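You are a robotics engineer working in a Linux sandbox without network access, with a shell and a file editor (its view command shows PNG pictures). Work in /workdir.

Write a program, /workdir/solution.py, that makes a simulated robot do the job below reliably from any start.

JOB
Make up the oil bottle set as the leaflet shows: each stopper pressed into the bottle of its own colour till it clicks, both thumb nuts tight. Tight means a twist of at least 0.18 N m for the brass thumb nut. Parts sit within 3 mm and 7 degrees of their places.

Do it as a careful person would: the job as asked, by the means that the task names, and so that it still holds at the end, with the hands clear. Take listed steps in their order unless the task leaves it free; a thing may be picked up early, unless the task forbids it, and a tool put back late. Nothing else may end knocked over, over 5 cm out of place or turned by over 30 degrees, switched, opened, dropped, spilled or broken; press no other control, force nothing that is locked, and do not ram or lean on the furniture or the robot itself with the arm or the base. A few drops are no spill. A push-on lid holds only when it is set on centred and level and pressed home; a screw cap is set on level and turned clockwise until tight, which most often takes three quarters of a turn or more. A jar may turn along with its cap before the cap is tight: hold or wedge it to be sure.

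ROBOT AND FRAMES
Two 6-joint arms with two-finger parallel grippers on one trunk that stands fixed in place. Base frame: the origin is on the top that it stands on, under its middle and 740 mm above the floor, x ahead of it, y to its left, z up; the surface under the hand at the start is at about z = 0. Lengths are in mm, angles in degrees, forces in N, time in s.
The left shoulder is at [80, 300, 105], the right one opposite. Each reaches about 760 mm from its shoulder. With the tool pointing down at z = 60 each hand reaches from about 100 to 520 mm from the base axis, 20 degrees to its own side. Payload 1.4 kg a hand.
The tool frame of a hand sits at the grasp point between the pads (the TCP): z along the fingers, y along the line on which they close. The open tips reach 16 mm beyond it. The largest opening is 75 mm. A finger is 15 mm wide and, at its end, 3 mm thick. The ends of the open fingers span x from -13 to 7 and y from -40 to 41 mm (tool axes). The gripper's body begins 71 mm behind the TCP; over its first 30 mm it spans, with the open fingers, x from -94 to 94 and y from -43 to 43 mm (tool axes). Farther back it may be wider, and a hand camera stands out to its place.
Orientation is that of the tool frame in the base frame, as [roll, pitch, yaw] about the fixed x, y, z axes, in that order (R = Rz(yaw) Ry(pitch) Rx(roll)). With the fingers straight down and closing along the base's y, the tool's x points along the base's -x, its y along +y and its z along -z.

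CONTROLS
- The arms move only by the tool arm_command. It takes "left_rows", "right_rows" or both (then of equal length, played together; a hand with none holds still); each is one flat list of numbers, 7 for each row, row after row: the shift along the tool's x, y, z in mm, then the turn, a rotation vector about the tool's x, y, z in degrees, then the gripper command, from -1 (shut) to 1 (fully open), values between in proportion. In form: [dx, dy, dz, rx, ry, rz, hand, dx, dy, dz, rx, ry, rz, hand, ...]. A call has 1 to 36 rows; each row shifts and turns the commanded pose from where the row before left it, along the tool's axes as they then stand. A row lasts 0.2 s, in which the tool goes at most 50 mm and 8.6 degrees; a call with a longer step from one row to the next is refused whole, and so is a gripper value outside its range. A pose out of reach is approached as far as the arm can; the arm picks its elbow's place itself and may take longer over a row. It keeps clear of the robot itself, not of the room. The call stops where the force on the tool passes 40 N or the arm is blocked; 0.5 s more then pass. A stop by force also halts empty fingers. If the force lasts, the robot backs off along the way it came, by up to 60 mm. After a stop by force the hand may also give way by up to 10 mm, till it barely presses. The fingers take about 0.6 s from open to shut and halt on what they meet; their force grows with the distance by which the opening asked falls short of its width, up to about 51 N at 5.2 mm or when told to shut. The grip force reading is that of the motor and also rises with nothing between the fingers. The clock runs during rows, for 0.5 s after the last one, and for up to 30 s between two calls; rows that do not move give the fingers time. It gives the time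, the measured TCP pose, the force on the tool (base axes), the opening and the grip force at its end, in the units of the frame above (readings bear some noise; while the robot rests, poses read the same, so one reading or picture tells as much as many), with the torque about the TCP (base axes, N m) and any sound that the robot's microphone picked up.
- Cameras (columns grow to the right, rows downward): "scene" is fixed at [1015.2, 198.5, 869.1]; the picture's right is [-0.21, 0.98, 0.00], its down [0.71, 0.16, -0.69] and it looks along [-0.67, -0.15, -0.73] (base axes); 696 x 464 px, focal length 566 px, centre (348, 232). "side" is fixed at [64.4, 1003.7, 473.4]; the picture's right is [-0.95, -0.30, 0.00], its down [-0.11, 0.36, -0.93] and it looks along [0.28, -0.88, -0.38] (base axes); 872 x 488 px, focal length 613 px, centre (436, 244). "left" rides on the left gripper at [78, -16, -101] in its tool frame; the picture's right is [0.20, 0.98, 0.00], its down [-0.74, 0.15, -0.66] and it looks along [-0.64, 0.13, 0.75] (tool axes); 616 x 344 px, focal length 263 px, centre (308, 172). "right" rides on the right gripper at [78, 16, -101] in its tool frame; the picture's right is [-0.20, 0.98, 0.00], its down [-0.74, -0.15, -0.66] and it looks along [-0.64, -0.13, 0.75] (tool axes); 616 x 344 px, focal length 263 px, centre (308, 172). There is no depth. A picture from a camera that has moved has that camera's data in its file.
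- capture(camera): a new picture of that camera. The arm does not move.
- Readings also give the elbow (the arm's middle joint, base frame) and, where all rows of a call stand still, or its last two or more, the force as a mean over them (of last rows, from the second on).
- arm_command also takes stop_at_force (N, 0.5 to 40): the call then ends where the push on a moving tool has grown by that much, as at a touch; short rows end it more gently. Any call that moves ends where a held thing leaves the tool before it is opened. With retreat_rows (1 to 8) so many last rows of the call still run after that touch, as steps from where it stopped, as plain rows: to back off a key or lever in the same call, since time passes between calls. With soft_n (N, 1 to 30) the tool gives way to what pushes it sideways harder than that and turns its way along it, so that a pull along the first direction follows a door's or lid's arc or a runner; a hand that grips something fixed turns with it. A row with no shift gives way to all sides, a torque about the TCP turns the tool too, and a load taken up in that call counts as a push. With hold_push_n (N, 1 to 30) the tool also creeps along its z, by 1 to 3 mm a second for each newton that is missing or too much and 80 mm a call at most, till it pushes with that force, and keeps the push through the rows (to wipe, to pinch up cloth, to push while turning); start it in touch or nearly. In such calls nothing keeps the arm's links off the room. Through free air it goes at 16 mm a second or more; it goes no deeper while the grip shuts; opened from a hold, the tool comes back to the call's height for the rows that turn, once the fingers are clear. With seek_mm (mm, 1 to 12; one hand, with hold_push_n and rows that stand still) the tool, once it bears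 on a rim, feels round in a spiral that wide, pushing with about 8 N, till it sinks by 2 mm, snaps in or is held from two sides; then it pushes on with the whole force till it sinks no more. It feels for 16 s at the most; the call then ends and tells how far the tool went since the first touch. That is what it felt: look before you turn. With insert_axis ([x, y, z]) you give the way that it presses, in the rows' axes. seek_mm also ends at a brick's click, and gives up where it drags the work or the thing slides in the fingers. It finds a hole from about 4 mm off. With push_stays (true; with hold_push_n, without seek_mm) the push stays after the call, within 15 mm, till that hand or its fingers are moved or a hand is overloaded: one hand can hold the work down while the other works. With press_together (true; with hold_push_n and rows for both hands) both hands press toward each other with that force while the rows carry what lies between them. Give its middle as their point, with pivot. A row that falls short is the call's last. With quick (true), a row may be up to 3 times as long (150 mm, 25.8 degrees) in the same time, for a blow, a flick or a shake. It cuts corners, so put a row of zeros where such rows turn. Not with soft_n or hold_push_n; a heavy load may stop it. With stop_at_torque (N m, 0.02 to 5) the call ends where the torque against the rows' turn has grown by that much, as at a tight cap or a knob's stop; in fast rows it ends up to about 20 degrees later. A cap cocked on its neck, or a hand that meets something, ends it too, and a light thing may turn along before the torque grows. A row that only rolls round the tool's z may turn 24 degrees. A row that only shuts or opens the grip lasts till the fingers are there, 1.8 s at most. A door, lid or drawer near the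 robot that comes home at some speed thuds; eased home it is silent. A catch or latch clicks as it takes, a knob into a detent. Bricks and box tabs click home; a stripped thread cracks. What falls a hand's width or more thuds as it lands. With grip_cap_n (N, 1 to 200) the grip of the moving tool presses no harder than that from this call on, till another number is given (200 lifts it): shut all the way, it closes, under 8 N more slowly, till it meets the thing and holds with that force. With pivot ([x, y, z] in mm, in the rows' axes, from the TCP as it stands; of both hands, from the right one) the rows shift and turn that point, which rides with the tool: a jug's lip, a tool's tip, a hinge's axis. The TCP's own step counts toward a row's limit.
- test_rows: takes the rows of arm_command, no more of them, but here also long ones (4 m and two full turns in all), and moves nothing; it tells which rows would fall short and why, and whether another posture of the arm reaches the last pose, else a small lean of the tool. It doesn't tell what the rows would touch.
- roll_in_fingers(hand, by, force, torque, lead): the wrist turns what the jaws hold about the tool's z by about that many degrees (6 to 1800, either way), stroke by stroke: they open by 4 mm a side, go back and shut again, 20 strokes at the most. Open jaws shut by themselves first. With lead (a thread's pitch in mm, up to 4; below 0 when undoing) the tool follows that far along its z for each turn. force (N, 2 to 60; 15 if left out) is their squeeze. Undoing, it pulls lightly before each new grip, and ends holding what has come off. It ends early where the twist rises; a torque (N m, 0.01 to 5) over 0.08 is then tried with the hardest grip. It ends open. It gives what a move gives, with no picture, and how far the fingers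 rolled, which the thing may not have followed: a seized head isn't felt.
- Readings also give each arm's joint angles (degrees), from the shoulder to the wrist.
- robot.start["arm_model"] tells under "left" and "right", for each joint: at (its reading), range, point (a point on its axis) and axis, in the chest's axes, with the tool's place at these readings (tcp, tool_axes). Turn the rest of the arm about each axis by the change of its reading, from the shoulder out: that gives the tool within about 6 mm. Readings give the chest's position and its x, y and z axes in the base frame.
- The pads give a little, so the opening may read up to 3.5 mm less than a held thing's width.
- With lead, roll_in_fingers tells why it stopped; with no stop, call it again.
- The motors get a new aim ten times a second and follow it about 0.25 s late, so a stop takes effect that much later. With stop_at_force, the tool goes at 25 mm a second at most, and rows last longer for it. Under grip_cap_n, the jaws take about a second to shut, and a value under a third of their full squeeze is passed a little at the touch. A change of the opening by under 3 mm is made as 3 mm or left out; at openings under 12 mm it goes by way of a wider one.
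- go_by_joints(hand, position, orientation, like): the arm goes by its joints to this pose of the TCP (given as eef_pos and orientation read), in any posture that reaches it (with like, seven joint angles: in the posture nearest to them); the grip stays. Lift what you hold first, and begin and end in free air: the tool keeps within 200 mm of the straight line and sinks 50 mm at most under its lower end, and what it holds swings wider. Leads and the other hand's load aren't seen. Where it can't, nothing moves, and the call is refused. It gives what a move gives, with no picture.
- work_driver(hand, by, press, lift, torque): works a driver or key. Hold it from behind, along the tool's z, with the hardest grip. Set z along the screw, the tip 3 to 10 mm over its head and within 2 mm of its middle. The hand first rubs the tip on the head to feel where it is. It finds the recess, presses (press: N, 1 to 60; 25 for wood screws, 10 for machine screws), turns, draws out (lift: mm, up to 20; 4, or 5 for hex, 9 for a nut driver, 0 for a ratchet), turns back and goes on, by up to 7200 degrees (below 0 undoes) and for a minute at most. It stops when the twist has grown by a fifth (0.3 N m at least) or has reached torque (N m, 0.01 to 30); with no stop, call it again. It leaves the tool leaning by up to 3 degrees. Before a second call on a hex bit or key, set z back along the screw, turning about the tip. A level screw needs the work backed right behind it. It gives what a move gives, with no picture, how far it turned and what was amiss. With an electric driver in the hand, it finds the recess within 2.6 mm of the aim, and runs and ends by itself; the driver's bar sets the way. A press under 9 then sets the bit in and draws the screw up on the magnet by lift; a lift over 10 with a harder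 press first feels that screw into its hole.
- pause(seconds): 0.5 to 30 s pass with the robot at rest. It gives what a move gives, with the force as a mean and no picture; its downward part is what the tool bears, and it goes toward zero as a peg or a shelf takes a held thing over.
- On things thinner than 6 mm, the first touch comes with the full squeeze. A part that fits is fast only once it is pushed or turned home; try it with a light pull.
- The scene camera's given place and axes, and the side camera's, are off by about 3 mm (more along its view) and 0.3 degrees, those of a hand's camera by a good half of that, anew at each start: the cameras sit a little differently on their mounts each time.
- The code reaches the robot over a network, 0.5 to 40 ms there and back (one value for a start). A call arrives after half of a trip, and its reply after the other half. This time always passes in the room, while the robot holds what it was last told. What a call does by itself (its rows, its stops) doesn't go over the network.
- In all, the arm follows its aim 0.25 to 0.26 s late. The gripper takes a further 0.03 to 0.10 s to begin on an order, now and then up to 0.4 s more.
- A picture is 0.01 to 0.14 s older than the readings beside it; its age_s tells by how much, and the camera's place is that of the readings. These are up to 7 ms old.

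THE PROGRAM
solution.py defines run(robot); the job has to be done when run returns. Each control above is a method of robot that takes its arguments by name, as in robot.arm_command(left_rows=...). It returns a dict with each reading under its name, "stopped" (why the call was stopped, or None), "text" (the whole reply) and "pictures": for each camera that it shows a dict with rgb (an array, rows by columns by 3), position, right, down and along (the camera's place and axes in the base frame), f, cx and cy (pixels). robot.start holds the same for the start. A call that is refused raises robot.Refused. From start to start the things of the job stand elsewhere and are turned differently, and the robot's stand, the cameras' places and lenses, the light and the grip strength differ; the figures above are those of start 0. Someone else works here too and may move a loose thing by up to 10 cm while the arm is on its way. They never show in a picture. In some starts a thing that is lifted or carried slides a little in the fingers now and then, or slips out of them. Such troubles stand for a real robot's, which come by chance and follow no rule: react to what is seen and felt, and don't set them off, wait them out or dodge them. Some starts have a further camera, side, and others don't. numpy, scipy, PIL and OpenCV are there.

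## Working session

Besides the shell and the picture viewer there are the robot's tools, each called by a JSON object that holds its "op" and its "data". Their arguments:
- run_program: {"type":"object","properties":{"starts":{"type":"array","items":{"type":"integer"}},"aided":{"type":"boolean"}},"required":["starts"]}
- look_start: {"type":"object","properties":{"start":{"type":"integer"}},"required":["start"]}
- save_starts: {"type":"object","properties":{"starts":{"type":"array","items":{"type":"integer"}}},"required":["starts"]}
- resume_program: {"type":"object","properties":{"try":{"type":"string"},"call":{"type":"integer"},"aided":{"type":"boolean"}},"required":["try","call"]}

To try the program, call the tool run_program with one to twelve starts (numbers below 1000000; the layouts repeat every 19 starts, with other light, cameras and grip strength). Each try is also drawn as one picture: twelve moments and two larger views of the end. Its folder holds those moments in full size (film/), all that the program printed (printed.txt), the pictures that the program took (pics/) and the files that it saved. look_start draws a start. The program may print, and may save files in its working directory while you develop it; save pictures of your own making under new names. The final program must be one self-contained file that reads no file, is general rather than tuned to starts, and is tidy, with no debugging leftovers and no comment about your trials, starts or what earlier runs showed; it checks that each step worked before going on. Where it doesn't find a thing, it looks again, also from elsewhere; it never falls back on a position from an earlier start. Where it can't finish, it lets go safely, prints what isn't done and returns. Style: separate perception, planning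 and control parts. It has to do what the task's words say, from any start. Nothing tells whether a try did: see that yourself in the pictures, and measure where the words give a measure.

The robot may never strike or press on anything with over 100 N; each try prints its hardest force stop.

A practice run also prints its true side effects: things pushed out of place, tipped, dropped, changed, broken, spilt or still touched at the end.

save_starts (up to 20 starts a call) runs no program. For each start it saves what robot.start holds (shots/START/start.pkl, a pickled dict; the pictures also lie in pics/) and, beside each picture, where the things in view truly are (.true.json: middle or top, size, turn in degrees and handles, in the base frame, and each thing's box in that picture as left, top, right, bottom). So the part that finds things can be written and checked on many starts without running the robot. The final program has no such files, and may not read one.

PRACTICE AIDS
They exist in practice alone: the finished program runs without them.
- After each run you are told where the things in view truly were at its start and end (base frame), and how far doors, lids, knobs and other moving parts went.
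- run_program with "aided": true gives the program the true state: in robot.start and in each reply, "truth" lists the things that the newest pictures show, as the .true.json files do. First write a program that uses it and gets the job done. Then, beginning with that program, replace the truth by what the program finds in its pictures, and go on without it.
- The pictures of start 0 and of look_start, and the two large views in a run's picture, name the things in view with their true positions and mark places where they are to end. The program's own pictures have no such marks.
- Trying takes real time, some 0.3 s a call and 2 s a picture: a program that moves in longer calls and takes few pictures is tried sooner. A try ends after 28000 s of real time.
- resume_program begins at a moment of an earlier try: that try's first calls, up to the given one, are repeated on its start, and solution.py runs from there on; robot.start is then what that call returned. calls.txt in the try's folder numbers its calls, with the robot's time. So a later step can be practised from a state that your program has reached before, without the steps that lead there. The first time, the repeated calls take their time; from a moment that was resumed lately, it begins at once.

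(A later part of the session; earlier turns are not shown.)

```bash
cd /workdir && cat src/g_quest.py
```

```text
# ======================================================================
# Planning: grasps and seats
# ======================================================================
POINTING_DOWN = frame(np.diag([-1.0, 1.0, -1.0]))


def holding(point, tilt, depth, spin=0):
    """The tool's pose in a thing's axes, when a point of the thing lies so deep between the pads.
    It is spun about the thing's z and tilted about the line on which the fingers close (above
    zero lifts the camera's side)."""
    return (shift(*point) @ turn(2, spin * RAD) @ POINTING_DOWN @ turn(1, tilt * RAD)
            @ shift(1, 0, -depth))


class Grasps:
    """The ways to hold a kind of thing.

    spare: the gap on each side of it while the fingers are open.
    lift: how far the hand goes straight up from it."""

    def __init__(self, kind, width, spare, lift, depth, points, spins, tilts, cost):
        self.kind, self.spare, self.lift = kind, spare, lift
        self.turns = turn(2, np.arange(kind.turns) * 2 * np.pi / kind.turns)
        self.tools, self.costs, self.widths = np.zeros((0, 4, 4)), np.zeros(0), np.zeros(0)
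        body = hand_balls(1, width + 2 * spare)
        for point, spin, tilt in itertools.product(points, spins, tilts):
            tool = holding(point, tilt, depth, spin)
            if (kind.distance(carry(tool, body[:, :3])) - body[:, 3]).min() > min(spare - 1, 4):
                self.add(tool, cost(point, tilt), width)

    def add(self, tool, cost, width):
        self.tools = np.concatenate([self.tools, tool[None]])
        self.costs, self.widths = np.r_[self.costs, cost], np.r_[self.widths, width]


@functools.cache
def grasps_of(name):
    kind, sort = KINDS[name], name.split()[-1]
    tilts = range(-50, 31, 5)

    def upright(point, tilt):
        return (tilt / 35) ** 2 + (min(tilt + 15, 0) / 16) ** 2

    if sort == "divider":
        points = [(x, 0, 50) for x in (-48, -44, -40, -36, -20, 20, 36, 40, 44, 48)]
        return Grasps(kind, 2 * kind.halves[0, 1], 8, 26, 6, points, [0], tilts[2:],
                      lambda point, tilt: (tilt / 30) ** 2 + (point[0] / 35) ** 2)
    if sort == "bottle":
        return Grasps(kind, 23.6, 8, 34, 2, [(0, 0, 114)], range(0, 90, 15), tilts[::2], upright)
    if sort == "collar":
        return Grasps(kind, 39.8, 6, 24, 8, [(0, 0, 7.5)], [0], tilts, upright)
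    if sort == "nut":
        return Grasps(kind, 25, 7, 24, 8, [(0, 0, 11)], [0], tilts,
                      lambda point, tilt: (tilt / 50) ** 2)
    if sort == "handle":
        points = [(x, 0, 7) for x in (-30, 0, 30)]
        return Grasps(kind, 22, 7, 24, 7, points, [0], range(-50, 41, 5),
                      lambda point, tilt: (tilt / 50) ** 2 + (point[0] / 40) ** 2)
    if sort == "stopper":
        grasps = Grasps(kind, 26.2, 7, 30, 6, [(0, 0, 8)], [0], range(-150, 151, 6),
                        lambda point, tilt: min(((tilt + 20) / 50) ** 2, 3))
        for end in (-1, 1):
            grasps.add(shift(z=1) @ turn(0, end * np.pi / 2) @ shift(1, 0, -7), 5, 34)
        return grasps
    points = [(x, y, 34) for x in (-45, -24, 24, 45) for y in (-62.5, 62.5)]
    return Grasps(kind, 11, 8, 34, 2, points, [0], tilts,
                  lambda point, tilt: (tilt / 40) ** 2 + (point[0] / 30) ** 2)


def stand_costs(space, tools, lift, least=1):
    """How awkward it is to bring the tool straight down to these poses from so high above."""
    costs = np.full(tools.shape[:-2], np.inf)
    open_to = (tools[..., 2, 2] < -0.15) & (np.abs(tools[..., 2, 1]) < 0.6)
    tools, heights = tools[open_to], np.linspace(0, lift, int(lift / 25) + 2)
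    joints = space.arm.joints_to(moved(tools, heights[:, None, None] * UP))
    room = joint_room(joints).min(0)
    clearance = np.where(room > (0.9 + 0.3 * least) * RAD, FAR, -99.0)
    for level in joints:
        left = clearance > least
        clearance[left] = np.minimum(clearance[left], space.clearance(level[left]))
    costs[open_to] = np.where(clearance > least, 12 * np.exp(-clearance.clip(-9) / 5)
                              + 12 * np.exp(-room.clip(0) / (2.5 * RAD)) + 14 * tools[:, 2, 1] ** 2, np.inf)
    return costs


def cramped(arm, tools):
    """Whether an arm lacks the room for the command that presses down hard at these poses."""
    joints = np.nan_to_num(arm.joints_to(tools))
    joints -= giving_way(arm.side, joints, 25 * UP)
    return (joint_room(joints) < 0) | (room_to_itself(arm.side, joints, 26) < 12)


class Seat:
    """Where a thing of some name belongs: a pose in its support's axes, or on the table.

    gates: the heights over that pose at which it has to find its way into something.
    play: how far it may be off sideways there.
    early: how far above that pose the fingers have to let it go.
    beside: other things that help to see where it is."""

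    def __init__(self, name, support, pose, gates=(), play=3.0, early=0, beside=()):
        self.name, self.support, self.pose, self.beside = name, support, pose, beside
        self.gates, self.play, self.early = gates, play, early
        self.lift = max(gates, default=20) + 5
        self.holder, self.fast, self.turned = None, False, 0.0

    def is_pressed(self):
        return bool(self.support) and self.name.endswith("stopper")

    def is_filled(self):
        return bool(self.holder and self.holder.found and self.holder.parent is self.support)

    def is_done(self):
        return self.is_filled() and (self.fast or not (self.is_pressed() or self.name == "nut"))

    def place(self, layout=None):
        """The seated thing's pose in the room."""
        if self.support is None:
            return self.pose
        return (layout[self.support] if layout else self.support.where()) @ self.pose

    def lowest(self, layout=None):
        return moved(self.place(layout), self.early * UP)


CELLS = {"black": (29.5, 30), "green": (-29.5, 30), "blue": (29.5, -30), "white": (-29.5, -30)}


def seats_of(world):
    """The seats in the order of the leaflet; the caddy's label faces along its -y."""
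    caddy, bottles = world["caddy"], [world[colour + " bottle"] for colour in COLOURS]
    return [Seat("pale divider", caddy, shift(z=9), [36], 0.4, 14),
            Seat("dark divider", caddy, shift(z=9) @ turn(2, np.pi / 2), [56, 36, 28], 0.6),
            *[Seat(colour + " bottle", caddy, shift(*CELLS[colour], 9), [54, 34], 1.5)
              for colour in COLOURS],
            *[Seat("collar", bottle, shift(z=91.5), [36.5], 1.2, 6) for bottle in bottles],
            *[Seat(colour + " stopper", bottle, shift(z=128), [16], 1.2)
              for colour, bottle in zip(COLOURS, bottles)],
            Seat("handle", caddy, shift(z=184.2), [25], 0.8),
            *[Seat("nut", caddy, shift(x, 0, 203), [6.2], 0.4, 0, [world["handle"]]) for x in STUDS]]


# ======================================================================
# Planning: which arm takes what where
# ======================================================================
Move = collections.namedtuple("Move", "cost arm thing hold width spare seat")
NO_MOVE = Move(np.inf, *[None] * 6)
NARROW = 3.5
DETOUR = 9.0
OUT_OF_THE_WAY = shift(z=-999)


def cheapest(moves):
    return min(moves, key=lambda move: move.cost, default=NO_MOVE)


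def wariness(thing, arm, tools):
    """A cost for tool poses like those in which an arm has failed at a thing."""
    return sum(2 + 7 * np.exp(((tools[..., :3, :3] * tool[:3, :3]).sum((-1, -2)) - 3) / 0.15)
               for fumbler, tool in thing.fumbles if fumbler is arm)


def is_loose(thing):
    """Whether a thing is one of the parts that may stand anywhere on the table."""
    return thing.name.split()[-1] in ("bottle", "collar", "nut", "stopper")


class Planner:
    """Plans on a layout: the things' poses, as they are or as they might be."""

    def __init__(self, world, layout=None, reserved=()):
        self.world, self.arms, self.reserved = world, list(world.arms.values()), list(reserved)
        self.layout = layout or {thing: thing.where() for thing in world.things if thing.met}

    def after(self, thing, pose):
        return Planner(self.world, {**self.layout, thing: pose}, self.reserved)

    def obstacles(self, but=None):
        return [(thing.kind, pose) for thing, pose in self.layout.items()
                if thing is not but and but not in thing.carriers()]

    def space(self, arm, opening, but=None, laden=False, postures=()):
        """An arm's room among all things but one, which is in its hand if it is laden."""
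        load = (but.kind, but.pose) if laden and but else None
        return Space(self.world, arm, self.obstacles(but), opening, load, postures)

    def stands(self, arm, thing, pose, lift, spare, usable=True, least=1):
        """For each way to hold a thing at a pose: the least cost, and the tool in its axes."""
        grasps = grasps_of(thing.name)
        holds = grasps.turns[None] @ grasps.tools[:, None]
        costs = np.full(holds.shape[:2], np.inf)
        for width in set(grasps.widths[usable & (grasps.widths > 0)]):
            chosen = usable & (grasps.widths == width)
            space = self.space(arm, width + 2 * spare, thing).around(thing.kind, pose)
            costs[chosen] = stand_costs(space, pose @ holds[chosen], lift, least)
        return costs.min(1), holds[np.arange(len(holds)), costs.argmin(1)]

    def picks(self, arm, thing):
        """The costs, holds and spare openings for picking a thing up, narrow in a tight place."""
        grasps, pose = grasps_of(thing.name), self.layout[thing]
        costs, holds = self.stands(arm, thing, pose, grasps.lift, grasps.spare)
        tight, others = self.stands(arm, thing, pose, grasps.lift, NARROW, costs > 8, -1.5)
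        narrow = tight + 4 < costs
        holds = np.where(narrow[:, None, None], others, holds)
        costs = np.minimum(tight + 4, costs) + grasps.costs + wariness(thing, arm, pose @ holds)
        return costs, holds, np.where(narrow, NARROW, grasps.spare)

    def settings(self, arm, thing, seat, usable=True):
        """The cost of seating a thing, for each way to hold it."""
        pose = seat.lowest(self.layout)
        costs, holds = self.stands(arm, thing, pose, seat.lift - seat.early, NARROW, usable)
        return costs + 6 * cramped(arm, pose @ holds) if seat.is_pressed() else costs

    def direct(self, thing, seat, picks=None):
        """The best move by which one arm takes a thing to a seat."""
        moves = []
        for arm in self.arms:
            costs, holds, spares = picks[arm] if picks else self.picks(arm, thing)
            costs = costs + self.settings(arm, thing, seat, np.isfinite(costs))
            best = costs.argmin()
            moves.append(Move(costs[best], arm, thing, holds[best],
                              grasps_of(thing.name).widths[best], spares[best], seat))
        return cheapest(moves)

    def spots(self, thing, centre, count):
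        """Free seats on the table for a thing, well apart, those near a place first."""
        places = np.mgrid[130:481:20, -440:441:20, 12:13].reshape(3, -1).T
        room = np.min([kind.distance(carry(inverse(pose), places))
                       for kind, pose in self.obstacles(thing) + self.reserved], 0)
        room -= np.linalg.norm(thing.kind.bounds[:, :2], axis=1).max()
        feet = cdist(places[:, :2], [(60, 300), (60, -300), (-60, 0)]).min(1)
        costs = np.linalg.norm(places[:, :2] - centre, axis=1) / 60 + 14 * np.exp(-room / 22)
        costs[(room < 12) | (feet < 190)] = np.inf
        rest = thing.kind.rests[0]
        poses = turn(2, np.arange(0, 360 / (thing.kind.turns if rest[2, 2] > 0.99 else 1), 30) * RAD) @ rest
        seats = []
        while len(seats) < count * len(poses) and np.isfinite(costs.min()):
            place = places[costs.argmin()]
            costs += 4 * ramp(np.linalg.norm(places - place, axis=1), 110, 0) + 9 * (places == place).all(1)
            seats += [Seat(thing.name, None, shift(*place[:2]) @ pose) for pose in poses]
        return seats

    def onward(self, thing, seat):
        """A function that tells the cost of taking a thing from a spot to its seat."""
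        grasps = grasps_of(thing.name)
        ends = {arm: self.settings(arm, thing, seat) + grasps.costs for arm in self.arms}

        def cost(spot):
            return min((end + self.stands(arm, thing, spot.pose, grasps.lift, grasps.spare,
                                          np.isfinite(end))[0]).min() for arm, end in ends.items())
        return cost

    def relay(self, thing, seat, centre=(300, 0)):
        """The best move that sets a thing on the table where it is easier to take to its seat."""
        picks, best = {arm: self.picks(arm, thing) for arm in self.arms}, NO_MOVE
        least = min(costs.min() for costs, _, _ in picks.values())
        if not np.isfinite(least):
            return best
        onward = self.onward(thing, seat) if seat else lambda spot: 0
        spots = self.spots(thing, centre, 10)
        for k, spot in enumerate(spots):
            if k > 0.3 * len(spots) and best.cost < least + DETOUR + 13:
                break
            move = self.direct(thing, spot, picks)
            cost = move.cost + DETOUR + 3 * k / len(spots)
            if cost < best.cost:
                best = cheapest([best, move._replace(cost=cost + onward(spot))])
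        return best

    def next_move(self, things, seat):
        best = cheapest([self.direct(thing, seat) for thing in things])
        if best.cost > DETOUR + 5:
            best = cheapest([best] + [self.relay(thing, seat) for thing in things])
        return best

    def setting(self, arm, thing, seat, least=-3):
        """The cost of seating a thing as it is held, and the best turn about its own z."""
        turns = grasps_of(thing.name).turns
        space = self.space(arm, arm.opening + 2 * NARROW, thing).around(thing.kind, seat.lowest())
        costs = stand_costs(space, seat.lowest() @ turns @ inverse(thing.pose), seat.lift - seat.early, least)
        return costs.min(), turns[costs.argmin()]

    def regrip(self, thing):
        """The best move that takes hold of a thing where it is."""
        moves = []
        for arm in self.arms:
            costs, holds, spares = self.picks(arm, thing)
            costs += 6 * cramped(arm, self.layout[thing] @ holds)
            best = costs.argmin()
            moves.append(Move(costs[best], arm, thing, holds[best],
                              grasps_of(thing.name).widths[best], spares[best], None))
        return cheapest(moves)

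    def swing(self, nut):
        """The move that takes hold of a nut on its stud for the longest clockwise stroke,
        and the angle of that stroke."""
        angles, best = np.arange(72) * 5 * RAD, (NO_MOVE, 0)
        for arm, tilt in itertools.product(self.arms, (-25, -30, -35, -40, -45)):
            holds = turn(2, -angles) @ holding((0, 0, 11.5), tilt, 9)
            space, tools = self.space(arm, 37, nut), self.layout[nut] @ holds
            costs = stand_costs(space, moved(tools, -2 * UP), 6, 2)
            for start in np.flatnonzero(np.isfinite(stand_costs(space, tools, 24))):
                count = np.argmin(np.roll(np.isfinite(costs), -start))
                cost = np.roll(costs, -start)[:count].sum() / max(count, 1) / 3 + 200 / (count + 0.1)
                cost += wariness(nut, arm, tools[start])
                if count > 3 and cost < best[0].cost:
                    best = Move(cost, arm, nut, holds[start], 25, 6, None), angles[count - 1]
        return best

    def resting_place(self, arm, thing, seat=None):
        """A spot on the table for a held thing, from where it can go on to its seat; or None."""
        onward = self.onward(thing, seat) if seat else lambda spot: 0
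        spots = self.spots(thing, (300, 60 * arm.side), 10)
        costs = np.array([self.setting(arm, thing, spot, 1)[0] for spot in spots])
        costs = [cost + min(onward(spot), 50) if np.isfinite(cost) else cost
                 for cost, spot in zip(costs, spots)]
        return spots[np.argmin(costs)] if np.isfinite(min(costs, default=np.inf)) else None

    def outlook(self, seats, cleared=(), limit=np.inf):
        """How awkward it will be to fill these seats, once some things have been cleared away."""
        planner, total = self, 0.0
        spare = [thing for thing in self.layout if self.world["caddy"] not in thing.carriers()]
        for thing in cleared:
            planner = planner.after(thing, OUT_OF_THE_WAY)
        for seat in seats:
            thing = next((thing for thing in spare if thing.name == seat.name), None)
            if thing and total < limit:
                spare.remove(thing)
                grasps = grasps_of(seat.name)
                picks = [grasps.costs if thing in cleared else planner.picks(arm, thing)[0]
                         for arm in self.arms]
                relayed = grasps.costs + np.min(picks) + DETOUR * (1 if is_loose(thing) else 4)
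                if "stopper" in seat.name:
                    relayed[np.abs(grasps.tools[:, 2, 2]) > np.cos(40 * RAD)] = np.inf
                total += min(90, *[(planner.settings(arm, thing, seat) + np.minimum(costs, relayed)).min()
                                   for arm, costs in zip(self.arms, picks)])
                planner = planner.after(thing, seat.place(planner.layout))
        return total

    def in_the_way(self, pose, margin):
        """The things that would be closer than a margin to the caddy at this pose."""
        ground = carry(pose, np.mgrid[-94:95:23.5, -68:69:17, 6:7].reshape(3, -1).T)
        return [thing for thing, place in self.layout.items() if thing.name != "caddy"
                and thing.kind.distance(carry(inverse(place), ground)).min() < margin]

    def caddy_stands(self, count):
        """Poses for the caddy that promise to suit both arms, and what has to make way there."""
        x, y, yaw = np.mgrid[210:421:20, -200:181:20, 0:180:10].reshape(3, -1)
        costs = 0
        for arm in self.arms:
            askew = np.abs(wrapped(yaw - np.arctan2(y - 300 * arm.side, x - 60) / RAD, 180))
            far = np.hypot(x - 60, y - 300 * arm.side)
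            costs += np.minimum((np.maximum(far - 340, 0) / 35) ** 2 + (np.minimum(far - 270, 0) / 25) ** 2
                                + ((askew - 45) / 14) ** 2, 16)
        backs = inverse(frame(None, np.c_[x, y, 0 * x]) @ turn(2, yaw * RAD))
        for thing, pose in self.layout.items():
            if thing.name not in ("caddy", "leaflet") and not thing.carriers():
                points = carry(backs, carry(pose, thing.kind.balls[:, :3]))[..., :2]
                gap = np.linalg.norm(np.maximum(np.abs(points) - (94, 68), 0), axis=-1)
                gap = (gap - thing.kind.balls[:, 3]).min(1)
                costs += ramp(gap, 45, 15) * 4 if is_loose(thing) else ramp(gap, 60, 15) * 4 + 99 * (gap < 15)
        for _ in range(count):
            best = costs.argmin()
            costs += 5 * ramp(np.hypot(np.hypot(x - x[best], y - y[best]),
                                       3 * wrapped(yaw - yaw[best], 180)), 90, 0)
            pose = inverse(backs[best])
            yield pose, self.in_the_way(pose, 16)

    def better_stand(self, seats):
        """A seat on the table to which the caddy should be moved first; None if it stands well."""
        caddy = self.world["caddy"]
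        best, least = None, self.outlook(seats) - DETOUR
        picks = {arm: self.picks(arm, caddy) for arm in self.arms}
        for pose, blockers in self.caddy_stands(14):
            cleared = Planner(self.world, {**self.layout, **dict.fromkeys(blockers, OUT_OF_THE_WAY)})
            total = cleared.direct(caddy, Seat("caddy", None, pose), picks).cost + DETOUR * len(blockers)
            if total < least and all(is_loose(thing) for thing in blockers):
                if np.cos(yaw_of(pose) - yaw_of(self.layout[caddy])) < 0:
                    pose = pose @ turn(2, np.pi)
                total += self.after(caddy, pose).outlook(seats, blockers, least - total)
                if total < least:
                    best, least = Seat("caddy", None, pose), total
        return best

    def best_view(self, space, points, joints, costs, balls=np.zeros((0, 4))):
        """Of joint angles with their costs, those from which the hand's camera sees the most of
        some points, past the things and some balls; None if none has room."""
        best = np.argsort(costs)[:600]
        best = best[space.clearance(joints[best]) > 32][:40]
        camera = self.world.cameras[space.arm.name]
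        lens = camera.lens(space.opening)
        others = [(kind, inverse(back)) for kind, back, _ in space.obstacles
                  if np.median(kind.distance(carry(back, points))) > 2]
        held = [(space.load[0], inverse(camera.pose) @ space.load[1])] if space.load else []
        for k in best:
            back = inverse(space.arm.tool_at(joints[k]) @ camera.pose)
            shown, lens.balls = carry(back, points), np.c_[carry(back, balls[:, :3]), 0.85 * balls[:, 3]]
            things = held + [(kind, back @ pose) for kind, pose in others]
            costs[k] += 6 * (1 - np.mean(lens.shows(shown) & unhidden(shown, things)))
        return joints[best[costs[best].argmin()]] if len(best) else None

    def viewpoint(self, space, points, near, distance, lowest=0):
        """Joint angles not far from `near` at which the hand's camera sees these points well."""
        random = np.random.default_rng(self.world.pictures_taken)
        joints = near + random.normal(size=(6000, 6)) / JOINT_WEIGHTS * random.uniform(0, 0.5, (6000, 1))
        joints = joints[joint_room(joints) > 2 * RAD]
        tools = space.arm.tool_at(joints)
        seen = carry(inverse(tools @ self.world.cameras[space.arm.name].pose), points.mean(0))
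        costs = (2 * joint_distance(joints, near) + 9 * (tools[:, 2, 3] < lowest)
                 + 2 * np.abs(np.log(np.linalg.norm(seen, axis=1) / distance))
                 + 3 * np.linalg.norm((unit(seen) - unit((0, -0.1, 1))) * (0.6, 1, 1), axis=1))
        if space.most_lean:
            costs += 9 * (space.lean(joints) > space.most_lean - 3 * RAD)
        return self.best_view(space, points, joints, costs)

    def vantage(self, arm, points, postures):
        """Joint angles at which an idle hand's camera sees, from another side, the points at which
        the other hand works in these postures."""
        random, count = np.random.default_rng(self.world.pictures_taken), 60000
        camera, other, target = self.world.cameras[arm.name], self.world.partner(arm), points.mean(0)
        distance = random.uniform(170, 400, count)
        seen = unit(random.uniform((-0.85, -0.45, 1), (0.85, 0.25, 1), (count, 3))) * distance[:, None]
        axes = Rotation.random(count, random).as_matrix()
        eyes = frame(axes, target - np.einsum("nij,nj->ni", axes, seen))
        tools = eyes @ inverse(camera.pose)
        keep = (tools[:, 2, 3] > 130) & (np.linalg.norm(tools[:, :3, 3] - target, axis=1) > 130)
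        keep[keep] = joint_room(joints_for(arm.side, tools[keep])) > 0
        joints, sights = arm.joints_to(tools[keep]), unit(eyes[keep, :3, 3] - target)
        rival = other.tool_at(postures[0]) @ self.world.cameras[other.name].pose
        costs = (5 * np.log(distance[keep]) + 3 * (sights @ unit(rival[:3, 3] - target)) ** 2
                 + 0.3 * np.nan_to_num(joint_distance(joints, parking(arm.side)))
                 + 9 * (joint_room(joints) < 3 * RAD))
        return self.best_view(self.space(arm, 75, postures=postures), points, joints, costs,
                              self.world.robot_balls(other, postures[0]))
```

```bash
cd /workdir && cat src/h_control.py src/j_job.py
```

```text
# ======================================================================
# Control: driving the arms
# ======================================================================
STICKING = np.array([0.18, 0.3, 0.25, 0.3, 0.25, 0.22]) * RAD
FADING = (2.2, -2.0, 1.7, -1.45, 1.2, -1.0, 0.8, -0.55, 0.3, 0)


class Setback(Exception):
    """A step went wrong in a way that a new attempt may mend."""


class Hand:
    """Drives one arm through joint angles, given as its readings should show them.

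    The joints stick and trail their command, so fine moves shake them a little and lead them
    by the lag that was last seen."""

    def __init__(self, robot, world, arm):
        self.robot, self.world, self.arm = robot, world, arm
        self.aim, self.width, self.lag = arm.reading.copy(), 75.0, np.zeros(6)
        self.weight, self.sounds = 0.0, []

    def joints(self):
        return joints_for(self.arm.side, self.arm.reading)

    def command(self):
        return joints_for(self.arm.side, self.aim)

    def send(self, joints, width=None, **options):
        """Plays commanded joint angles, one set a row; tells whether all rows were played."""
        if not np.isfinite(joints).all():
            raise Setback("that is out of the %s arm's reach" % self.arm.name)
        self.width = float(np.clip(self.width if width is None else width, 0, 75))
        rows, aims = [], [self.aim]
        for aim in tool_pose(self.arm.side, np.array(joints)):
            size = np.linalg.norm(step_between(aims[-1], aim).reshape(2, 3), axis=1)
            for left in range(int(max(size / (8.4 * RAD, 49))) + 1, 0, -1):
                step = step_between(aims[-1], aim) / left
                angles, way = (step[:3] / RAD).round(2), step[3:].round(1)
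                rows.append([*way, *angles, self.width / 37.5 - 1])
                aims.append(nudged(aims[-1], np.r_[angles * RAD, way]))
        for first in range(0, len(rows), 36):
            flat = np.ravel(rows[first:first + 36]).tolist()
            reply = self.robot.arm_command(**{self.arm.name + "_rows": flat}, **options)
            self.world.read(reply)
            self.aim = aims[min(first + 36, len(rows))]
            self.sounds += re.findall(r"\w+", str(reply.get("heard", "")))
            say(*[line for line in reply["text"].split("\n") if "heard" in line or "stopped" in line or "out of reach" in line])
            if reply["stopped"]:
                self.anchor(reply)
                raise Setback("the %s arm was %s" % (self.arm.name, reply["stopped"]))
            if "out of reach" in reply["text"]:
                self.anchor(reply)
                return False
        return True

    def anchor(self, reply):
        """Makes the command known again, after the robot has cut some rows short."""
        name, self.aim = self.arm.name, self.arm.reading.copy()
        with contextlib.suppress(self.robot.Refused):
            self.world.read(self.robot.go_by_joints(
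                hand=name, position=list(reply[name + "_eef_pos"]),
                orientation=list(reply[name + "_orientation"]),
                like=list(reply[name + "_joint angles"])))

    def led(self, joints, push=0.0):
        """The command that holds these angles against the load's weight and pushes down there."""
        force = np.multiply.outer(push - self.weight, UP)
        return joints + self.lag - giving_way(self.arm.side, joints, force)

    def travel(self, path, width=None, pace=1.0):
        """Goes briskly through waypoints, easing into each."""
        rows, start = [], self.command()
        for end in self.led(np.asarray(path)):
            poses = tool_pose(self.arm.side, np.linspace(start, end, 12))
            steps = np.linalg.norm(step_between(poses[:-1], poses[1:]).reshape(-1, 2, 3), axis=2)
            count = int(17 / pace * (steps / (8 * RAD, 44)).max()) + 2
            part = np.linspace(0, 1, count + 1)[1:, None]
            rows += list(start + (end - start) * part ** 2 * (3 - 2 * part))
            start = end
        self.send(rows + rows[-1:], width)
        if self.distance_to(path[-1]) > 25:
            raise Setback("the %s arm was held up on its way" % self.arm.name)

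    def distance_to(self, joints):
        """How far the hand is from its pose at these joint angles, in mm, turning counted in."""
        step = step_between(self.arm.reading, tool_pose(self.arm.side, np.nan_to_num(joints)))
        return np.linalg.norm(step[3:]) + 100 * np.linalg.norm(step[:3])

    def check_near(self, target):
        """Fine moves aren't planned round obstacles, so they have to be short."""
        if self.distance_to(target) > 75:
            raise Setback("the %s hand is too far from its work" % self.arm.name)

    def settle(self, target, width=None, strength=1.0):
        """Goes the short way to joint angles in free air and shakes the joints into place."""
        self.check_near(target)
        goal = self.led(target)
        way = np.where(goal > self.command(), 1, -1)
        count = int(joint_distance(target, self.joints()) / (1.5 * RAD))
        rows = list(np.linspace(self.command(), goal, count + 1)[1:])
        rows += [goal + way * STICKING * size for size in FADING if abs(size) <= 2.2 * strength]
        if self.send(rows, width):
            self.lag += 0.3 * np.clip(target - self.joints(), -0.4 * RAD, 0.4 * RAD)

    def glide(self, targets, width=None, shake=1.3, push=0.0):
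        """Goes through joint angles, one set a row, keeping the joints from sticking."""
        self.check_near(targets[0])
        signs = (-1) ** (np.arange(len(targets))[:, None] + np.array([0, 0, 1, 0, 0, 1]))
        goals = self.led(targets, push)
        rows = list(goals + signs * STICKING * shake)
        tail = [goals[-1] + signs[-1] * STICKING * shake * size for size in (-0.7, 0.4, 0)]
        return self.send(rows + (tail if shake else rows[-1:]), width)

    def grip(self, width, force=200):
        return self.send([self.command()] * (4 if width or force == 200 else 6), width, grip_cap_n=force)
# ======================================================================
# Control: moving about, taking and setting down
# ======================================================================
class Worker:
    """One arm with its hand and camera, and the simple things that it can do."""

    def __init__(self, robot, world, arm, crew):
        self.world, self.arm, self.crew = world, arm, crew
        self.hand, self.low = Hand(robot, world, arm), False
        self.origin, self.width, self.clumsy = None, None, False

    def partner(self):
        return self.crew[self.world.partner(self.arm)]

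    def load(self):
        return next((thing for thing in self.world.known() if thing.parent is self.arm), None)

    def go(self, goal, width=None):
        """Goes to joint angles by a free way, after the other arm has parked."""
        self.partner().park()
        self.move(goal, width)

    def park(self):
        if joint_distance(self.arm.joints, parking(self.arm.side)) > 3 * RAD:
            self.move(parking(self.arm.side))

    def way_to(self, goal, width=None):
        space = Planner(self.world).space(self.arm, max(self.arm.opening, width or 0), self.load(), True,
                                          [self.world.partner(self.arm).joints])
        return find_way(space, self.hand.joints(), goal) if joint_room(goal) > -0.5 * RAD else None

    def move(self, goal, width=None):
        way = self.way_to(goal, width)
        if way is None:
            raise Setback("no free way for the %s arm" % self.arm.name)
        self.hand.travel(way, width, 0.7 if self.load() else 1.0)

    def over(self, tool, least, most):
        """The joint angles that hold the tool as high over a pose as is handy."""
        joints = self.arm.joints_to(moved(tool, np.linspace(most, least, 8)[:, None] * UP))
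        return joints[np.argmax(np.minimum(joint_room(joints), 1.5 * RAD))]

    def line(self, tool, start, end, step):
        """The joint angles, a row apart, on an upright line through a tool pose."""
        heights = np.linspace(start, end, int(abs(end - start) / step) + 2)[1:]
        joints = self.arm.joints_to(moved(tool, heights[:, None] * UP))
        joints = joints[joint_room(joints) > -1.5 * RAD]
        if not len(joints):
            raise Setback("that is out of the %s arm's reach" % self.arm.name)
        return within_range(joints, 0.3 * RAD)

    def hover(self, tool, height):
        self.hand.settle(self.line(tool, height + 1, height, 9)[-1])

    def rise(self, least, most, width=None):
        """Lifts the tool straight up."""
        tool, self.low = self.arm.where(), False
        top = self.arm.tool_at(self.over(tool, least, most))[2, 3] - tool[2, 3]
        self.hand.glide(self.line(tool, 0, np.nan_to_num(top, nan=least), 6), width, 0.8)

    def sight(self, *things, nudges=(0, 3, 10), everywhere=False):
        """Looks at things through the cameras that are near them, and through the others if one
        isn't seen.  Gives for each a fit, False if it is missing, or None without a good view."""
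        world, own = self.world, self.arm.name
        names = [name for name in world.cameras if name != own and world.faces(name, things[-1])]
        near = [own] + [name for name in names if everywhere or world.faces(name, things[-1], 420)]
        far, extras = [name for name in names if name not in near], max(0, 3 - len(things))
        fits = world.look(near, *things, extras=extras, nudges=nudges)
        if far and not all(fits):
            others = world.look(far, *things, extras=extras, nudges=nudges)
            fits = [fit if fit or other is None else other for fit, other in zip(fits, others)]
        return fits

    def watch(self, points, postures):
        """Takes the idle hand's camera to where it sees the other hand's work from the side."""
        goal = Planner(self.world).vantage(self.arm, points, postures)
        way = None if goal is None else self.way_to(goal, 75)
        if way is not None:
            self.hand.travel(way, 75)

    def view(self, points, near, distance, lowest=0):
        """Takes the hand's camera to where it sees these points; tells whether it could."""
        held, planner = self.load(), Planner(self.world)
        space = planner.space(self.arm, self.arm.opening if held else 75, held, True)
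        goal = planner.viewpoint(space, points, near, distance, lowest)
        if goal is not None:
            self.go(goal, None if held else 75)
        return goal is not None

    def examine(self, thing, near):
        """Has a close look at a thing from a little way off these joint angles."""
        if not self.view(thing.points(), near, 170 + thing.kind.size / 2):
            return
        world, family = self.world, [*thing.carriers(), thing]
        if len(family) == 1 and thing.kind.size < 150:
            if world.recheck(self.arm.name, thing) is not False:
                return
        elif self.sight(*family, nudges=(0, 3, 12, 45))[-1]:
            return
        elif len(family) > 1:
            world.judge(thing, world.look([self.arm.name], *family)[-1])
        raise Setback("the %s isn't where it was" % thing.name)

    def reach(self, move):
        """Brings the open fingers round a thing; gives the tool's pose in the thing's axes."""
        try:
            return self.approach(move)
        except Setback:
            move.thing.fumbles.append((self.arm, move.thing.where() @ move.hold))
            raise

    def approach(self, move):
        arm, thing, hand = self.arm, move.thing, self.hand
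        lift, first = grasps_of(thing.name).lift, thing.where()

        def tool():
            spin = yaw_of(inverse(thing.where()) @ first) if thing.kind.turns == 4 else 0
            return thing.where() @ turn(2, spin) @ move.hold

        hand.grip(move.width + 2 * move.spare)
        self.go(self.over(tool(), lift, lift + 20))
        for attempt in range(4):
            if not self.sight(*thing.carriers()[-1:], thing)[-1]:
                raise Setback("the %s isn't where it was" % thing.name)
            if attempt and np.linalg.norm((tool() - arm.where())[:2, 3]) < 1.5:
                break
            self.hover(tool(), lift - 4)
        self.low, self.width = True, move.width
        hand.glide(self.line(tool(), lift - 4, 0, 4), shake=1.0)
        self.world.look([arm.name], thing, extras=1)
        if np.linalg.norm((tool() - arm.where())[:3, 3]) > 1.5:
            hand.settle(self.line(tool(), 1, 0, 9)[-1], strength=0.7)
        if np.linalg.norm((tool() - arm.where())[:3, 3] / (4, 4, 7.5)) > 1:
            raise Setback("the %s hand doesn't get to the %s" % (arm.name, thing.name))
        return inverse(thing.where()) @ tool()

    def take(self, move):
        """Picks a thing up."""
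        thing, lift = move.thing, grasps_of(move.thing.name).lift
        hold = self.reach(move)
        self.origin, self.clumsy = (thing.parent, thing.pose, thing.freedom), False
        self.world.note_grasp(self.arm, thing, hold)
        self.hand.grip(0)
        say("gripped", thing.name, "opening", self.arm.opening)
        self.hand.weight = thing.kind.weight
        self.rise(lift, lift + 15)
        self.check_hold(thing)

    def holds(self):
        return -4.5 < self.arm.opening - self.width < 5

    def check_hold(self, thing, *others, everywhere=False):
        """Measures a held thing in the fingers, and other things beside it."""
        if not self.holds():
            raise Setback("the %s isn't in the fingers" % thing.name)
        seen = self.sight(*others, thing, nudges=(0, 2, 7), everywhere=everywhere)
        if others and not any(seen[:-1]):
            raise Setback("the %s isn't where it was" % others[-1].name)

    def open_up(self):
        self.hand.weight = 0.0
        self.hand.glide(self.hand.joints()[None], shake=0.7)
        self.hand.grip(self.width + 2 * NARROW + 1)

    def let_go(self, thing, seat, spin):
        """Opens the fingers and notes the thing as lying in a seat."""
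        self.open_up()
        self.world.note_release(thing, seat, spin)
        seat.holder, seat.turned = thing, 0.0

    def withdraw(self):
        """Makes ready for a new attempt: notes what has left the fingers and lifts the hand."""
        thing = self.load()
        if thing and not self.holds():
            self.hand.weight = 0.0
            thing.fumbles.append((self.arm, self.arm.where()))
            parent, pose, freedom = self.origin
            if parent and np.linalg.norm((parent.where() @ pose - thing.where())[:2, 3]) < 15:
                thing.put(parent, pose, 9 * freedom, freedom)
            else:
                self.world.lose(thing)
        if self.low:
            if not self.load():
                self.open_up()
            self.rise(30, 65)

    def press(self):
        """Presses down what the fingers hold, harder stroke by stroke; tells whether it clicked."""
        stroke = np.array([0.25, 0.5, 0.75, 0.92, 1, 1, 1, 0.7, 0.35, 0])
        joints = np.tile(self.hand.joints(), (len(stroke), 1))
        for force in (11, 15, 19, 23, 27, 31):
            self.hand.sounds = []
            self.hand.glide(joints, shake=0.5, push=force * stroke)
            say("  pressed", force, self.hand.sounds, self.arm.reading[:3, 3], self.arm.force)
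            if {"snap", "click"} & set(self.hand.sounds):
                return True
        return False


class Screwing:
    """Turns a nut clockwise on its stud, the hand swinging round it stroke by stroke."""

    TIGHT = 0.18

    def __init__(self, worker, seat, move, span):
        self.worker, self.arm, self.hand = worker, worker.arm, worker.hand
        self.seat, self.move, self.span, self.nut = seat, move, span, move.thing

    def joints(self, start, end):
        angles = np.linspace(start, end, int(abs(end - start) / (7.5 * RAD)) + 2)[1:]
        return within_range(self.arm.joints_to(self.nut.where() @ turn(2, -angles) @ self.move.hold))

    def grip(self, force):
        self.hand.grip(0, force)
        if not self.worker.holds():
            raise Setback("the nut isn't in the fingers")

    def run_down(self):
        """One stroke with a light grip, which slips once the nut is down."""
        self.grip(12)
        self.hand.glide(self.joints(0, self.span), shake=0.4, push=1.5)
        return self.span

    def tighten(self):
        """One stroke with a hard grip, in steps that shorten as the twist grows.  Gives the angle
        turned, or None once the nut has borne well over the twist that makes it tight."""
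        self.grip(200)
        angle, twists = 0.0, [0.0] * 5
        while angle < self.span - 3 * RAD:
            angle += np.clip((2.6 * self.TIGHT - twists[-1]) / STIFFNESS[-1], 0.8 * RAD, 3 * RAD)
            self.hand.glide(self.joints(angle, angle), shake=0.4, push=1.5)
            twists.append(self.arm.torque[2])
            say("   twist %.0f T %.2f" % (angle / RAD, twists[-1]), self.arm.force, self.arm.opening)
            if min(twists[-2:]) > 1.8 * self.TIGHT or np.mean(twists[-5:]) > 1.55 * self.TIGHT:
                return None
        return angle

    def swing_back(self, angle):
        world, nut, move = self.worker.world, self.nut, self.move
        self.hand.glide(self.joints(angle, angle), shake=0.4)
        self.hand.grip(move.width + 2 * move.spare)
        self.seat.turned += angle / (2 * np.pi)
        world.note_turn(nut, self.seat, angle)
        self.hand.glide(self.joints(angle, 0), shake=0.8)
        if not self.worker.sight(world["caddy"], world["handle"], nut, nudges=(0, 3))[-1]:
            raise Setback("the nut isn't where it was")
        say("  stroke %.1f" % self.seat.turned, nut.pose[:3, 3], world["handle"].pose[:3, 3])
        if np.linalg.norm((nut.where() @ move.hold - self.arm.where())[:3, 3]) > 1.5:
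            self.hand.settle(self.joints(0, 0)[0], strength=0.7)

    def carry_out(self):
        """Tells whether the nut came tight."""
        self.worker.reach(self.move)
        while self.seat.turned < THREAD_LENGTH / THREAD_PITCH:
            self.swing_back(self.run_down())
        for _ in range(int(4 * np.pi / self.span) + 1):
            angle = self.tighten()
            if angle is None:
                return True
            self.swing_back(angle)
        return False


class Insertion:
    """Brings a held thing down into its seat, by eye and by feel."""

    PECKS = 14

    def __init__(self, worker, thing, seat, spin):
        self.worker, self.world, self.arm, self.hand = worker, worker.world, worker.arm, worker.hand
        self.thing, self.seat, self.spin, self.aside = thing, seat, spin, np.eye(4)
        self.supports = [*seat.support.carriers(), seat.support, *seat.beside] if seat.support else []
        self.planned = self.tool()

    def goal(self):
        return self.seat.place() @ self.aside @ self.spin

    def tool(self):
        return self.goal() @ inverse(self.thing.pose)

    def above(self):
        return self.worker.over(self.tool(), self.seat.lift, self.seat.lift + 18)

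    def offsets(self):
        """How far points all over the thing lie from where they are to go."""
        points = self.thing.points()
        return points - carry(self.goal() @ inverse(self.thing.where()), points)

    def height(self):
        return self.offsets()[:, 2].mean()

    def miss(self):
        return np.linalg.norm(self.offsets()[:, :2], axis=1).max()

    def look(self, everywhere=False):
        self.worker.check_hold(self.thing, *self.supports, everywhere=everywhere)
        say("   miss", step_between(self.goal(), self.thing.where()) * DEG, "F", self.arm.force)
        if self.seat.support and np.linalg.norm(step_between(self.planned, self.tool())[:3]) > 9 * RAD:
            raise Setback("the %s has turned in the fingers" % self.thing.name)

    def call_witness(self):
        """Has the other hand's camera watch, as one camera tells little about depth."""
        gate = self.seat.gates[0]
        postures = self.arm.joints_to(moved(self.tool(), np.outer((gate + 4, 0, gate + 50), UP)))
        if np.isfinite(postures[0]).all():
            points = self.thing.points() - self.offsets()
            self.worker.partner().watch(np.vstack([points + (gate + 4) * UP, points[::2] + (gate - 10) * UP]),
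                                        postures[np.isfinite(postures).all(1)])

    def lower(self, end, step):
        self.hand.glide(self.worker.line(self.tool(), self.height(), end, step))

    def align(self, height):
        for _ in range(3):
            self.worker.hover(self.tool(), height)
            self.look()
            if self.miss() < self.seat.play + 0.5:
                break

    def pattern(self, number):
        """How far aside to aim in this try: not at all at first, then along a widening spiral."""
        radius = (self.seat.play + 0.4) * np.sqrt(max(number - 1, 0))
        twist = np.sin(4.1 * number) * radius / self.thing.kind.size * (self.thing.kind.turns < 24)
        return shift(radius * np.cos(2.4 * number), radius * np.sin(2.4 * number)) @ turn(2, twist)

    def pass_gate(self, gate):
        """Gets the thing past one rim.  Where it bears on it, it is lifted and aimed anew."""
        over = gate + 4
        for number in range(self.PECKS):
            if not over - 1.5 < self.height() < over + 5:
                self.lower(over, 5)
            self.aside = self.pattern(number)
            if number or gate == self.seat.gates[0]:
                self.align(over)
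            self.lower(max(gate - 9, -2), 1.3)
            self.world.note_touch(self.arm)
            if self.height() < gate - 4:
                self.look()
            say("  gate", gate, number, "height %.1f" % self.height())
            if self.height() < gate - 4:
                self.aside = np.eye(4)
                return self.world.note_inside(self.thing, self.seat)
            over = np.clip(self.height(), gate, gate + 6) + 4
            self.world.note_bump(self.thing, self.seat)
        self.worker.clumsy = True
        raise Setback("the %s doesn't go in" % self.thing.name)

    def carry_out(self):
        self.worker.go(self.above())
        if self.seat.gates:
            self.call_witness()
        self.look(everywhere=bool(self.supports))
        self.worker.low = True
        for gate in self.seat.gates:
            self.pass_gate(gate)
        rests = self.seat.support and not self.seat.early
        self.lower(self.seat.early - (4.5 if rests else 2), 3.5)
        self.world.note_touch(self.arm)
        self.look()
        height = self.height() - self.seat.early
        say("  down %.1f" % height)
        if height > 7 or rests and (height < -3 or self.miss() > 5):
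            self.worker.clumsy = True
            raise Setback("the %s doesn't come to rest in its place" % self.thing.name)
```

```bash
cd /workdir && cat src/k_flow.py; cat dev/pj.py
```

```text
# ======================================================================
# Control: the job as a whole
# ======================================================================
class Job:
    """Fills the seats in the leaflet's order and mends what goes wrong on the way."""

    def __init__(self, robot):
        self.world = World(robot)
        self.crew = {}
        self.crew.update({arm: Worker(robot, self.world, arm, self.crew)
                          for arm in self.world.arms.values()})
        self.seats, self.label_votes = seats_of(self.world), 0.0

    def unfold(self):
        """Lifts both hands clear of the table, whatever stands on it."""
        for arm, worker in self.crew.items():
            joints = worker.hand.joints() - (0, 25 * RAD, 0, 0, 0, 0)
            worker.hand.travel([joints, parking(arm.side)])

    def inspect(self, name):
        picture = self.world.inspect(name)
        if self.world["caddy"].found and abs(self.label_votes) < 1.9:
            self.label_votes += self.world.label_votes(picture)

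    def look_round(self):
        """Inspects the table through the fixed cameras and those of the empty hands."""
        for name in self.world.cameras:
            if name not in SIDES:
                self.inspect(name)
        for arm, worker in self.crew.items():
            if not self.carrier():
                worker.go(lookout(arm.side), 75)
                self.inspect(arm.name)

    def look_at(self, points, distance):
        """Inspects some points from well above, through the nearer hand's camera."""
        place = points.mean(0)
        workers = self.carrier()[:1] if self.carrier() else self.crew.values()
        for worker in sorted(workers, key=lambda worker: -worker.arm.side * place[1]):
            if worker.view(points, facing(worker.arm.side, place), distance, 200):
                return self.inspect(worker.arm.name)

    def search(self, wanted, views):
        """Looks where the table is least known, until none of the wanted things is missing."""
        for _ in range(views):
            if not wanted():
                break
            say("search", [thing.name for thing in self.world.things if not thing.found])
            points = self.world.unseen_place()
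            self.look_at(points, 330)
            self.world.coverage += 0.1 * (cdist(GROUND, points).min(1) < 50)

    def survey(self):
        """Finds all things, and tells the caddy's front from its back."""
        world, caddy = self.world, self.world["caddy"]
        self.look_round()
        self.search(lambda: any(not thing.found for thing in world.things), 6)
        for side in (-1, 1) * 2:
            if caddy.found and abs(self.label_votes) < 1.9:
                self.look_at(carry(caddy.where(), corners((-40, 75 * side, 20), (40, 90 * side, 30))), 280)
        if abs(self.label_votes) < 0.5:
            raise Setback("the caddy's label hasn't been seen")
        if self.label_votes < 0:
            world.belief.recast(caddy, turn(2, np.pi))
        self.label_votes = np.inf

    def spares(self, name):
        """The known things of a name that haven't been seated."""
        seated = [seat.holder for seat in self.seats if seat.is_filled()]
        return [thing for thing in self.world.known() if thing.name == name and thing not in seated]

    def fetch(self, plan):
        """Plans a move, has a close look at its thing, plans anew and picks the thing up."""
        move = plan()
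        for _ in range(3):
            if not np.isfinite(move.cost):
                break
            worker, thing = self.crew[move.arm], move.thing
            lift, seen = grasps_of(thing.name).lift, thing.where()
            worker.examine(thing, worker.over(seen @ move.hold, lift, lift + 20))
            if move.seat.support or np.abs(step_between(seen, thing.where()) / ([0.1] * 3 + [8] * 3)).max() > 1:
                move = plan()
            if move.arm is worker.arm and move.thing is thing:
                say("==", thing.name, worker.arm.name, "%.1f" % move.cost, "to", move.seat.support and move.seat.support.name, move.seat.pose[:3, 3], "hold", step_between(np.eye(4), move.hold @ inverse(POINTING_DOWN)) * DEG)
                worker.take(move)
                return worker, thing, move.seat
        raise Setback("no way found to take the next part to its place")

    def deliver(self, worker, thing, seat):
        """Sets a held thing into a seat; on the table instead if it can't be reached as it is held."""
        cost, spin = Planner(self.world).setting(worker.arm, thing, seat)
        if seat.support and np.isfinite(cost):
            worker.examine(seat.support, Insertion(worker, thing, seat, spin).above())
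            cost, spin = Planner(self.world).setting(worker.arm, thing, seat)
        if not np.isfinite(cost):
            return self.put_aside(worker, thing, seat if seat.support else None)
        Insertion(worker, thing, seat, spin).carry_out()
        seat.fast, lift = False, grasps_of(thing.name).lift
        try:
            seat.fast = seat.is_pressed() and worker.press()
        finally:
            worker.let_go(thing, seat, spin)
        worker.rise(lift, lift + 20)
        if seat.support is None:
            self.world.recheck(worker.arm.name, thing, 0)
        elif worker.sight(*thing.carriers(), thing, nudges=(0, 3))[-1] is False:
            say("released unseen", thing.name)
            self.confirm(worker, thing)

    def confirm(self, worker, thing):
        """Looks from other sides for a thing that didn't show in its seat."""
        for _ in range(3):
            with contextlib.suppress(Setback):
                return worker.examine(thing, worker.hand.joints())
            if not thing.found:
                raise Setback("the %s isn't in its place" % thing.name)

    def put_aside(self, worker, thing, seat=None):
        spot = Planner(self.world).resting_place(worker.arm, thing, seat)
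        if spot is None:
            raise Setback("no place found to put down the %s" % thing.name)
        self.deliver(worker, thing, spot)

    def carrier(self):
        return next(((worker, worker.load()) for worker in self.crew.values() if worker.load()), None)

    def place_caddy(self):
        """Moves the caddy to where both arms can work on it, if need be."""
        caddy, left = self.world["caddy"], [seat for seat in self.seats if not seat.is_filled()]
        if self.carrier() and self.carrier()[1] is not caddy:
            self.put_aside(*self.carrier())
        stand = Planner(self.world).better_stand(left)
        if stand is None:
            return
        say("stand", stand.pose[:3, 3], yaw_of(stand.pose) / RAD)
        for thing in Planner(self.world).in_the_way(stand.pose, 16):
            reserved = [(caddy.kind, stand.pose)]
            self.deliver(*self.fetch(lambda: Planner(self.world, None, reserved).relay(
                thing, None, (300, 170 * np.sign(thing.middle()[1] - stand.pose[1, 3])))))
        if self.carrier():
            self.deliver(*self.carrier(), stand)
        else:
            self.deliver(*self.fetch(lambda: Planner(self.world).direct(caddy, stand)))

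    def fill(self, seat):
        """Brings a thing into a seat, by way of the table if need be."""
        for _ in range(4):
            self.search(lambda: not self.world["caddy"].found
                        or not (seat.is_filled() or self.spares(seat.name)), 10)
            if seat.is_filled():
                return
            if not self.world["caddy"].found or not self.spares(seat.name):
                raise Setback("the caddy or the %s can't be found" % seat.name)
            if not self.carrier():
                self.deliver(*self.fetch(
                    lambda: Planner(self.world).next_move(self.spares(seat.name), seat)))
                continue
            worker, thing = self.carrier()
            if thing.name != seat.name:
                self.put_aside(worker, thing)
            elif worker.clumsy and is_loose(thing):
                self.put_aside(worker, thing, seat)
            else:
                self.deliver(worker, thing, seat)
        if not seat.is_filled():
            raise Setback("the %s isn't in its place yet" % seat.name)

    def fasten(self, seat):
        """Screws a seated nut tight, or presses a seated stopper home."""
        thing, planner = seat.holder, Planner(self.world)
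        move, span = planner.swing(thing) if seat.name == "nut" else (planner.regrip(thing), 0)
        if not np.isfinite(move.cost):
            raise Setback("no way found to get at the %s" % thing.name)
        say("== fasten", thing.name, move.arm.name, "%.1f" % move.cost, span / RAD)
        worker = self.crew[move.arm]
        worker.examine(thing, worker.over(thing.where() @ move.hold, 24, 44))
        if span:
            seat.fast = Screwing(worker, seat, move, span).carry_out()
        else:
            worker.reach(move)
            worker.hand.grip(0)
            seat.fast = worker.holds() and worker.press()
        worker.withdraw()
        if not seat.fast:
            thing.fumbles.append((move.arm, thing.where() @ move.hold))
            raise Setback("the %s isn't fast" % thing.name)

    def complete(self, seat):
        self.fill(seat)
        if not seat.is_done():
            self.fasten(seat)

    def review(self):
        """Parks the hands and looks over the finished set once more."""
        world, caddy = self.world, self.world["caddy"]
        self.look_at(caddy.points(), 300)
        self.clear_away()
        self.look_round()
        if not caddy.found:
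            raise Setback("the caddy isn't where it was")

    def clear_away(self):
        """Lifts the hands off their work and parks those that are empty."""
        for worker in self.crew.values():
            worker.withdraw()
        for name in self.world.cameras:
            if name not in SIDES and self.world["caddy"].found:
                self.world.look([name], self.world["caddy"], nudges=(0, 3, 12, 45))
        for worker in self.crew.values():
            if not worker.load():
                worker.park()

    def attempt(self, step, *arguments):
        """Does a step, again after a setback; tells whether it worked."""
        for tries in range(7):
            try:
                if tries:
                    self.clear_away()
                    self.look_round()
                step(*arguments)
                return True
            except (Setback, self.world.robot.Refused) as setback:
                print("Setback:", setback)
                say("SETBACK", setback)
        return False

    def open_seats(self):
        return [seat for seat in self.seats if not seat.is_done()]

    def perform(self):
        self.unfold()
        if not self.attempt(self.survey):
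            return
        self.attempt(self.place_caddy)
        for _ in range(2 * len(self.seats)):
            if not self.open_seats() or not self.attempt(self.complete, self.open_seats()[0]):
                break
        self.attempt(self.review)

    def leave(self):
        """Puts down what a hand still holds, and parks the hands."""
        if self.carrier():
            self.put_aside(*self.carrier())
        self.clear_away()


def run(robot):
    job = Job(robot)
    job.perform()
    job.attempt(job.leave)
    for seat in job.open_seats():
        print("Not done: the %s %s." % (seat.name, "isn't fast" if seat.is_filled() else "isn't in place"))
    if not job.open_seats():
        print("The set is made up.")
from dbg import *
exec(open('/workdir/dev/cfg.py').read())
exec(open('/workdir/dev/exp.py').read())
_complete=Job.complete
def complete(job,seat):
    i=job.seats.index(seat)
    if S.get('last')!=i: save_state(job,str(i));S['last']=i
    _complete(job,seat)
Job.complete=complete
_survey=Job.survey
def survey(job):
    S['w']=job.world;S['job']=job;_survey(job);save_state(job,'s');S['logging']=True
    if not MOVE: job.place_caddy=lambda:None
Job.survey=survey
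if STEPS is not None: Job.open_seats=lambda job:[job.seats[i] for i in STEPS if not job.seats[i].is_done()]
def run(robot):
    robot=wrap(robot);lib.run(robot)
    for c in robot.start['pictures']: robot.capture(camera=c)
    say('END')

depth=[0];EV=open('events2.pk','wb') if os.path.exists('/workdir/solution.py') and '/runs/' in os.getcwd() else None
ix=lambda t:None if t is None else S['w'].things.index(t)
def st(s): return S['job'].seats.index(s) if s in S['job'].seats else ('spot',s.name,s.pose)
def hook(name,make):
    f=getattr(World,name)
    def g(s,*a,**kw):
        if not depth[0] and S.get('logging') and EV: pickle.dump(make(s,*a,**kw),EV);EV.flush()
        depth[0]+=1
        try: return f(s,*a,**kw)
        finally: depth[0]-=1
    setattr(World,name,g)
hook('read',lambda s,r:('read',S['r'].n))
hook('look',lambda s,n,*f,**kw:('look',S['r'].n+1,n,[ix(t) for t in f],kw))
hook('inspect',lambda s,n:('inspect',S['r'].n+1,n))
hook('recheck',lambda s,n,t,*a:('recheck2',S['r'].n+1,n,ix(t),a))
hook('judge',lambda s,t,f:('judge',ix(t)))
hook('lose',lambda s,t:('lose',ix(t)))
hook('note_grasp',lambda s,a,t,h:('grasp',a.name,ix(t),h))
hook('note_release',lambda s,t,seat,spin:('release',ix(t),st(seat),spin))
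hook('note_inside',lambda s,t,seat:('inside',ix(t),st(seat)))
hook('note_bump',lambda s,t,seat:('bump',ix(t),st(seat)))
hook('note_touch',lambda s,a:('touch',a.name))
hook('note_turn',lambda s,t,seat,a:('turn',ix(t),st(seat),a))
```

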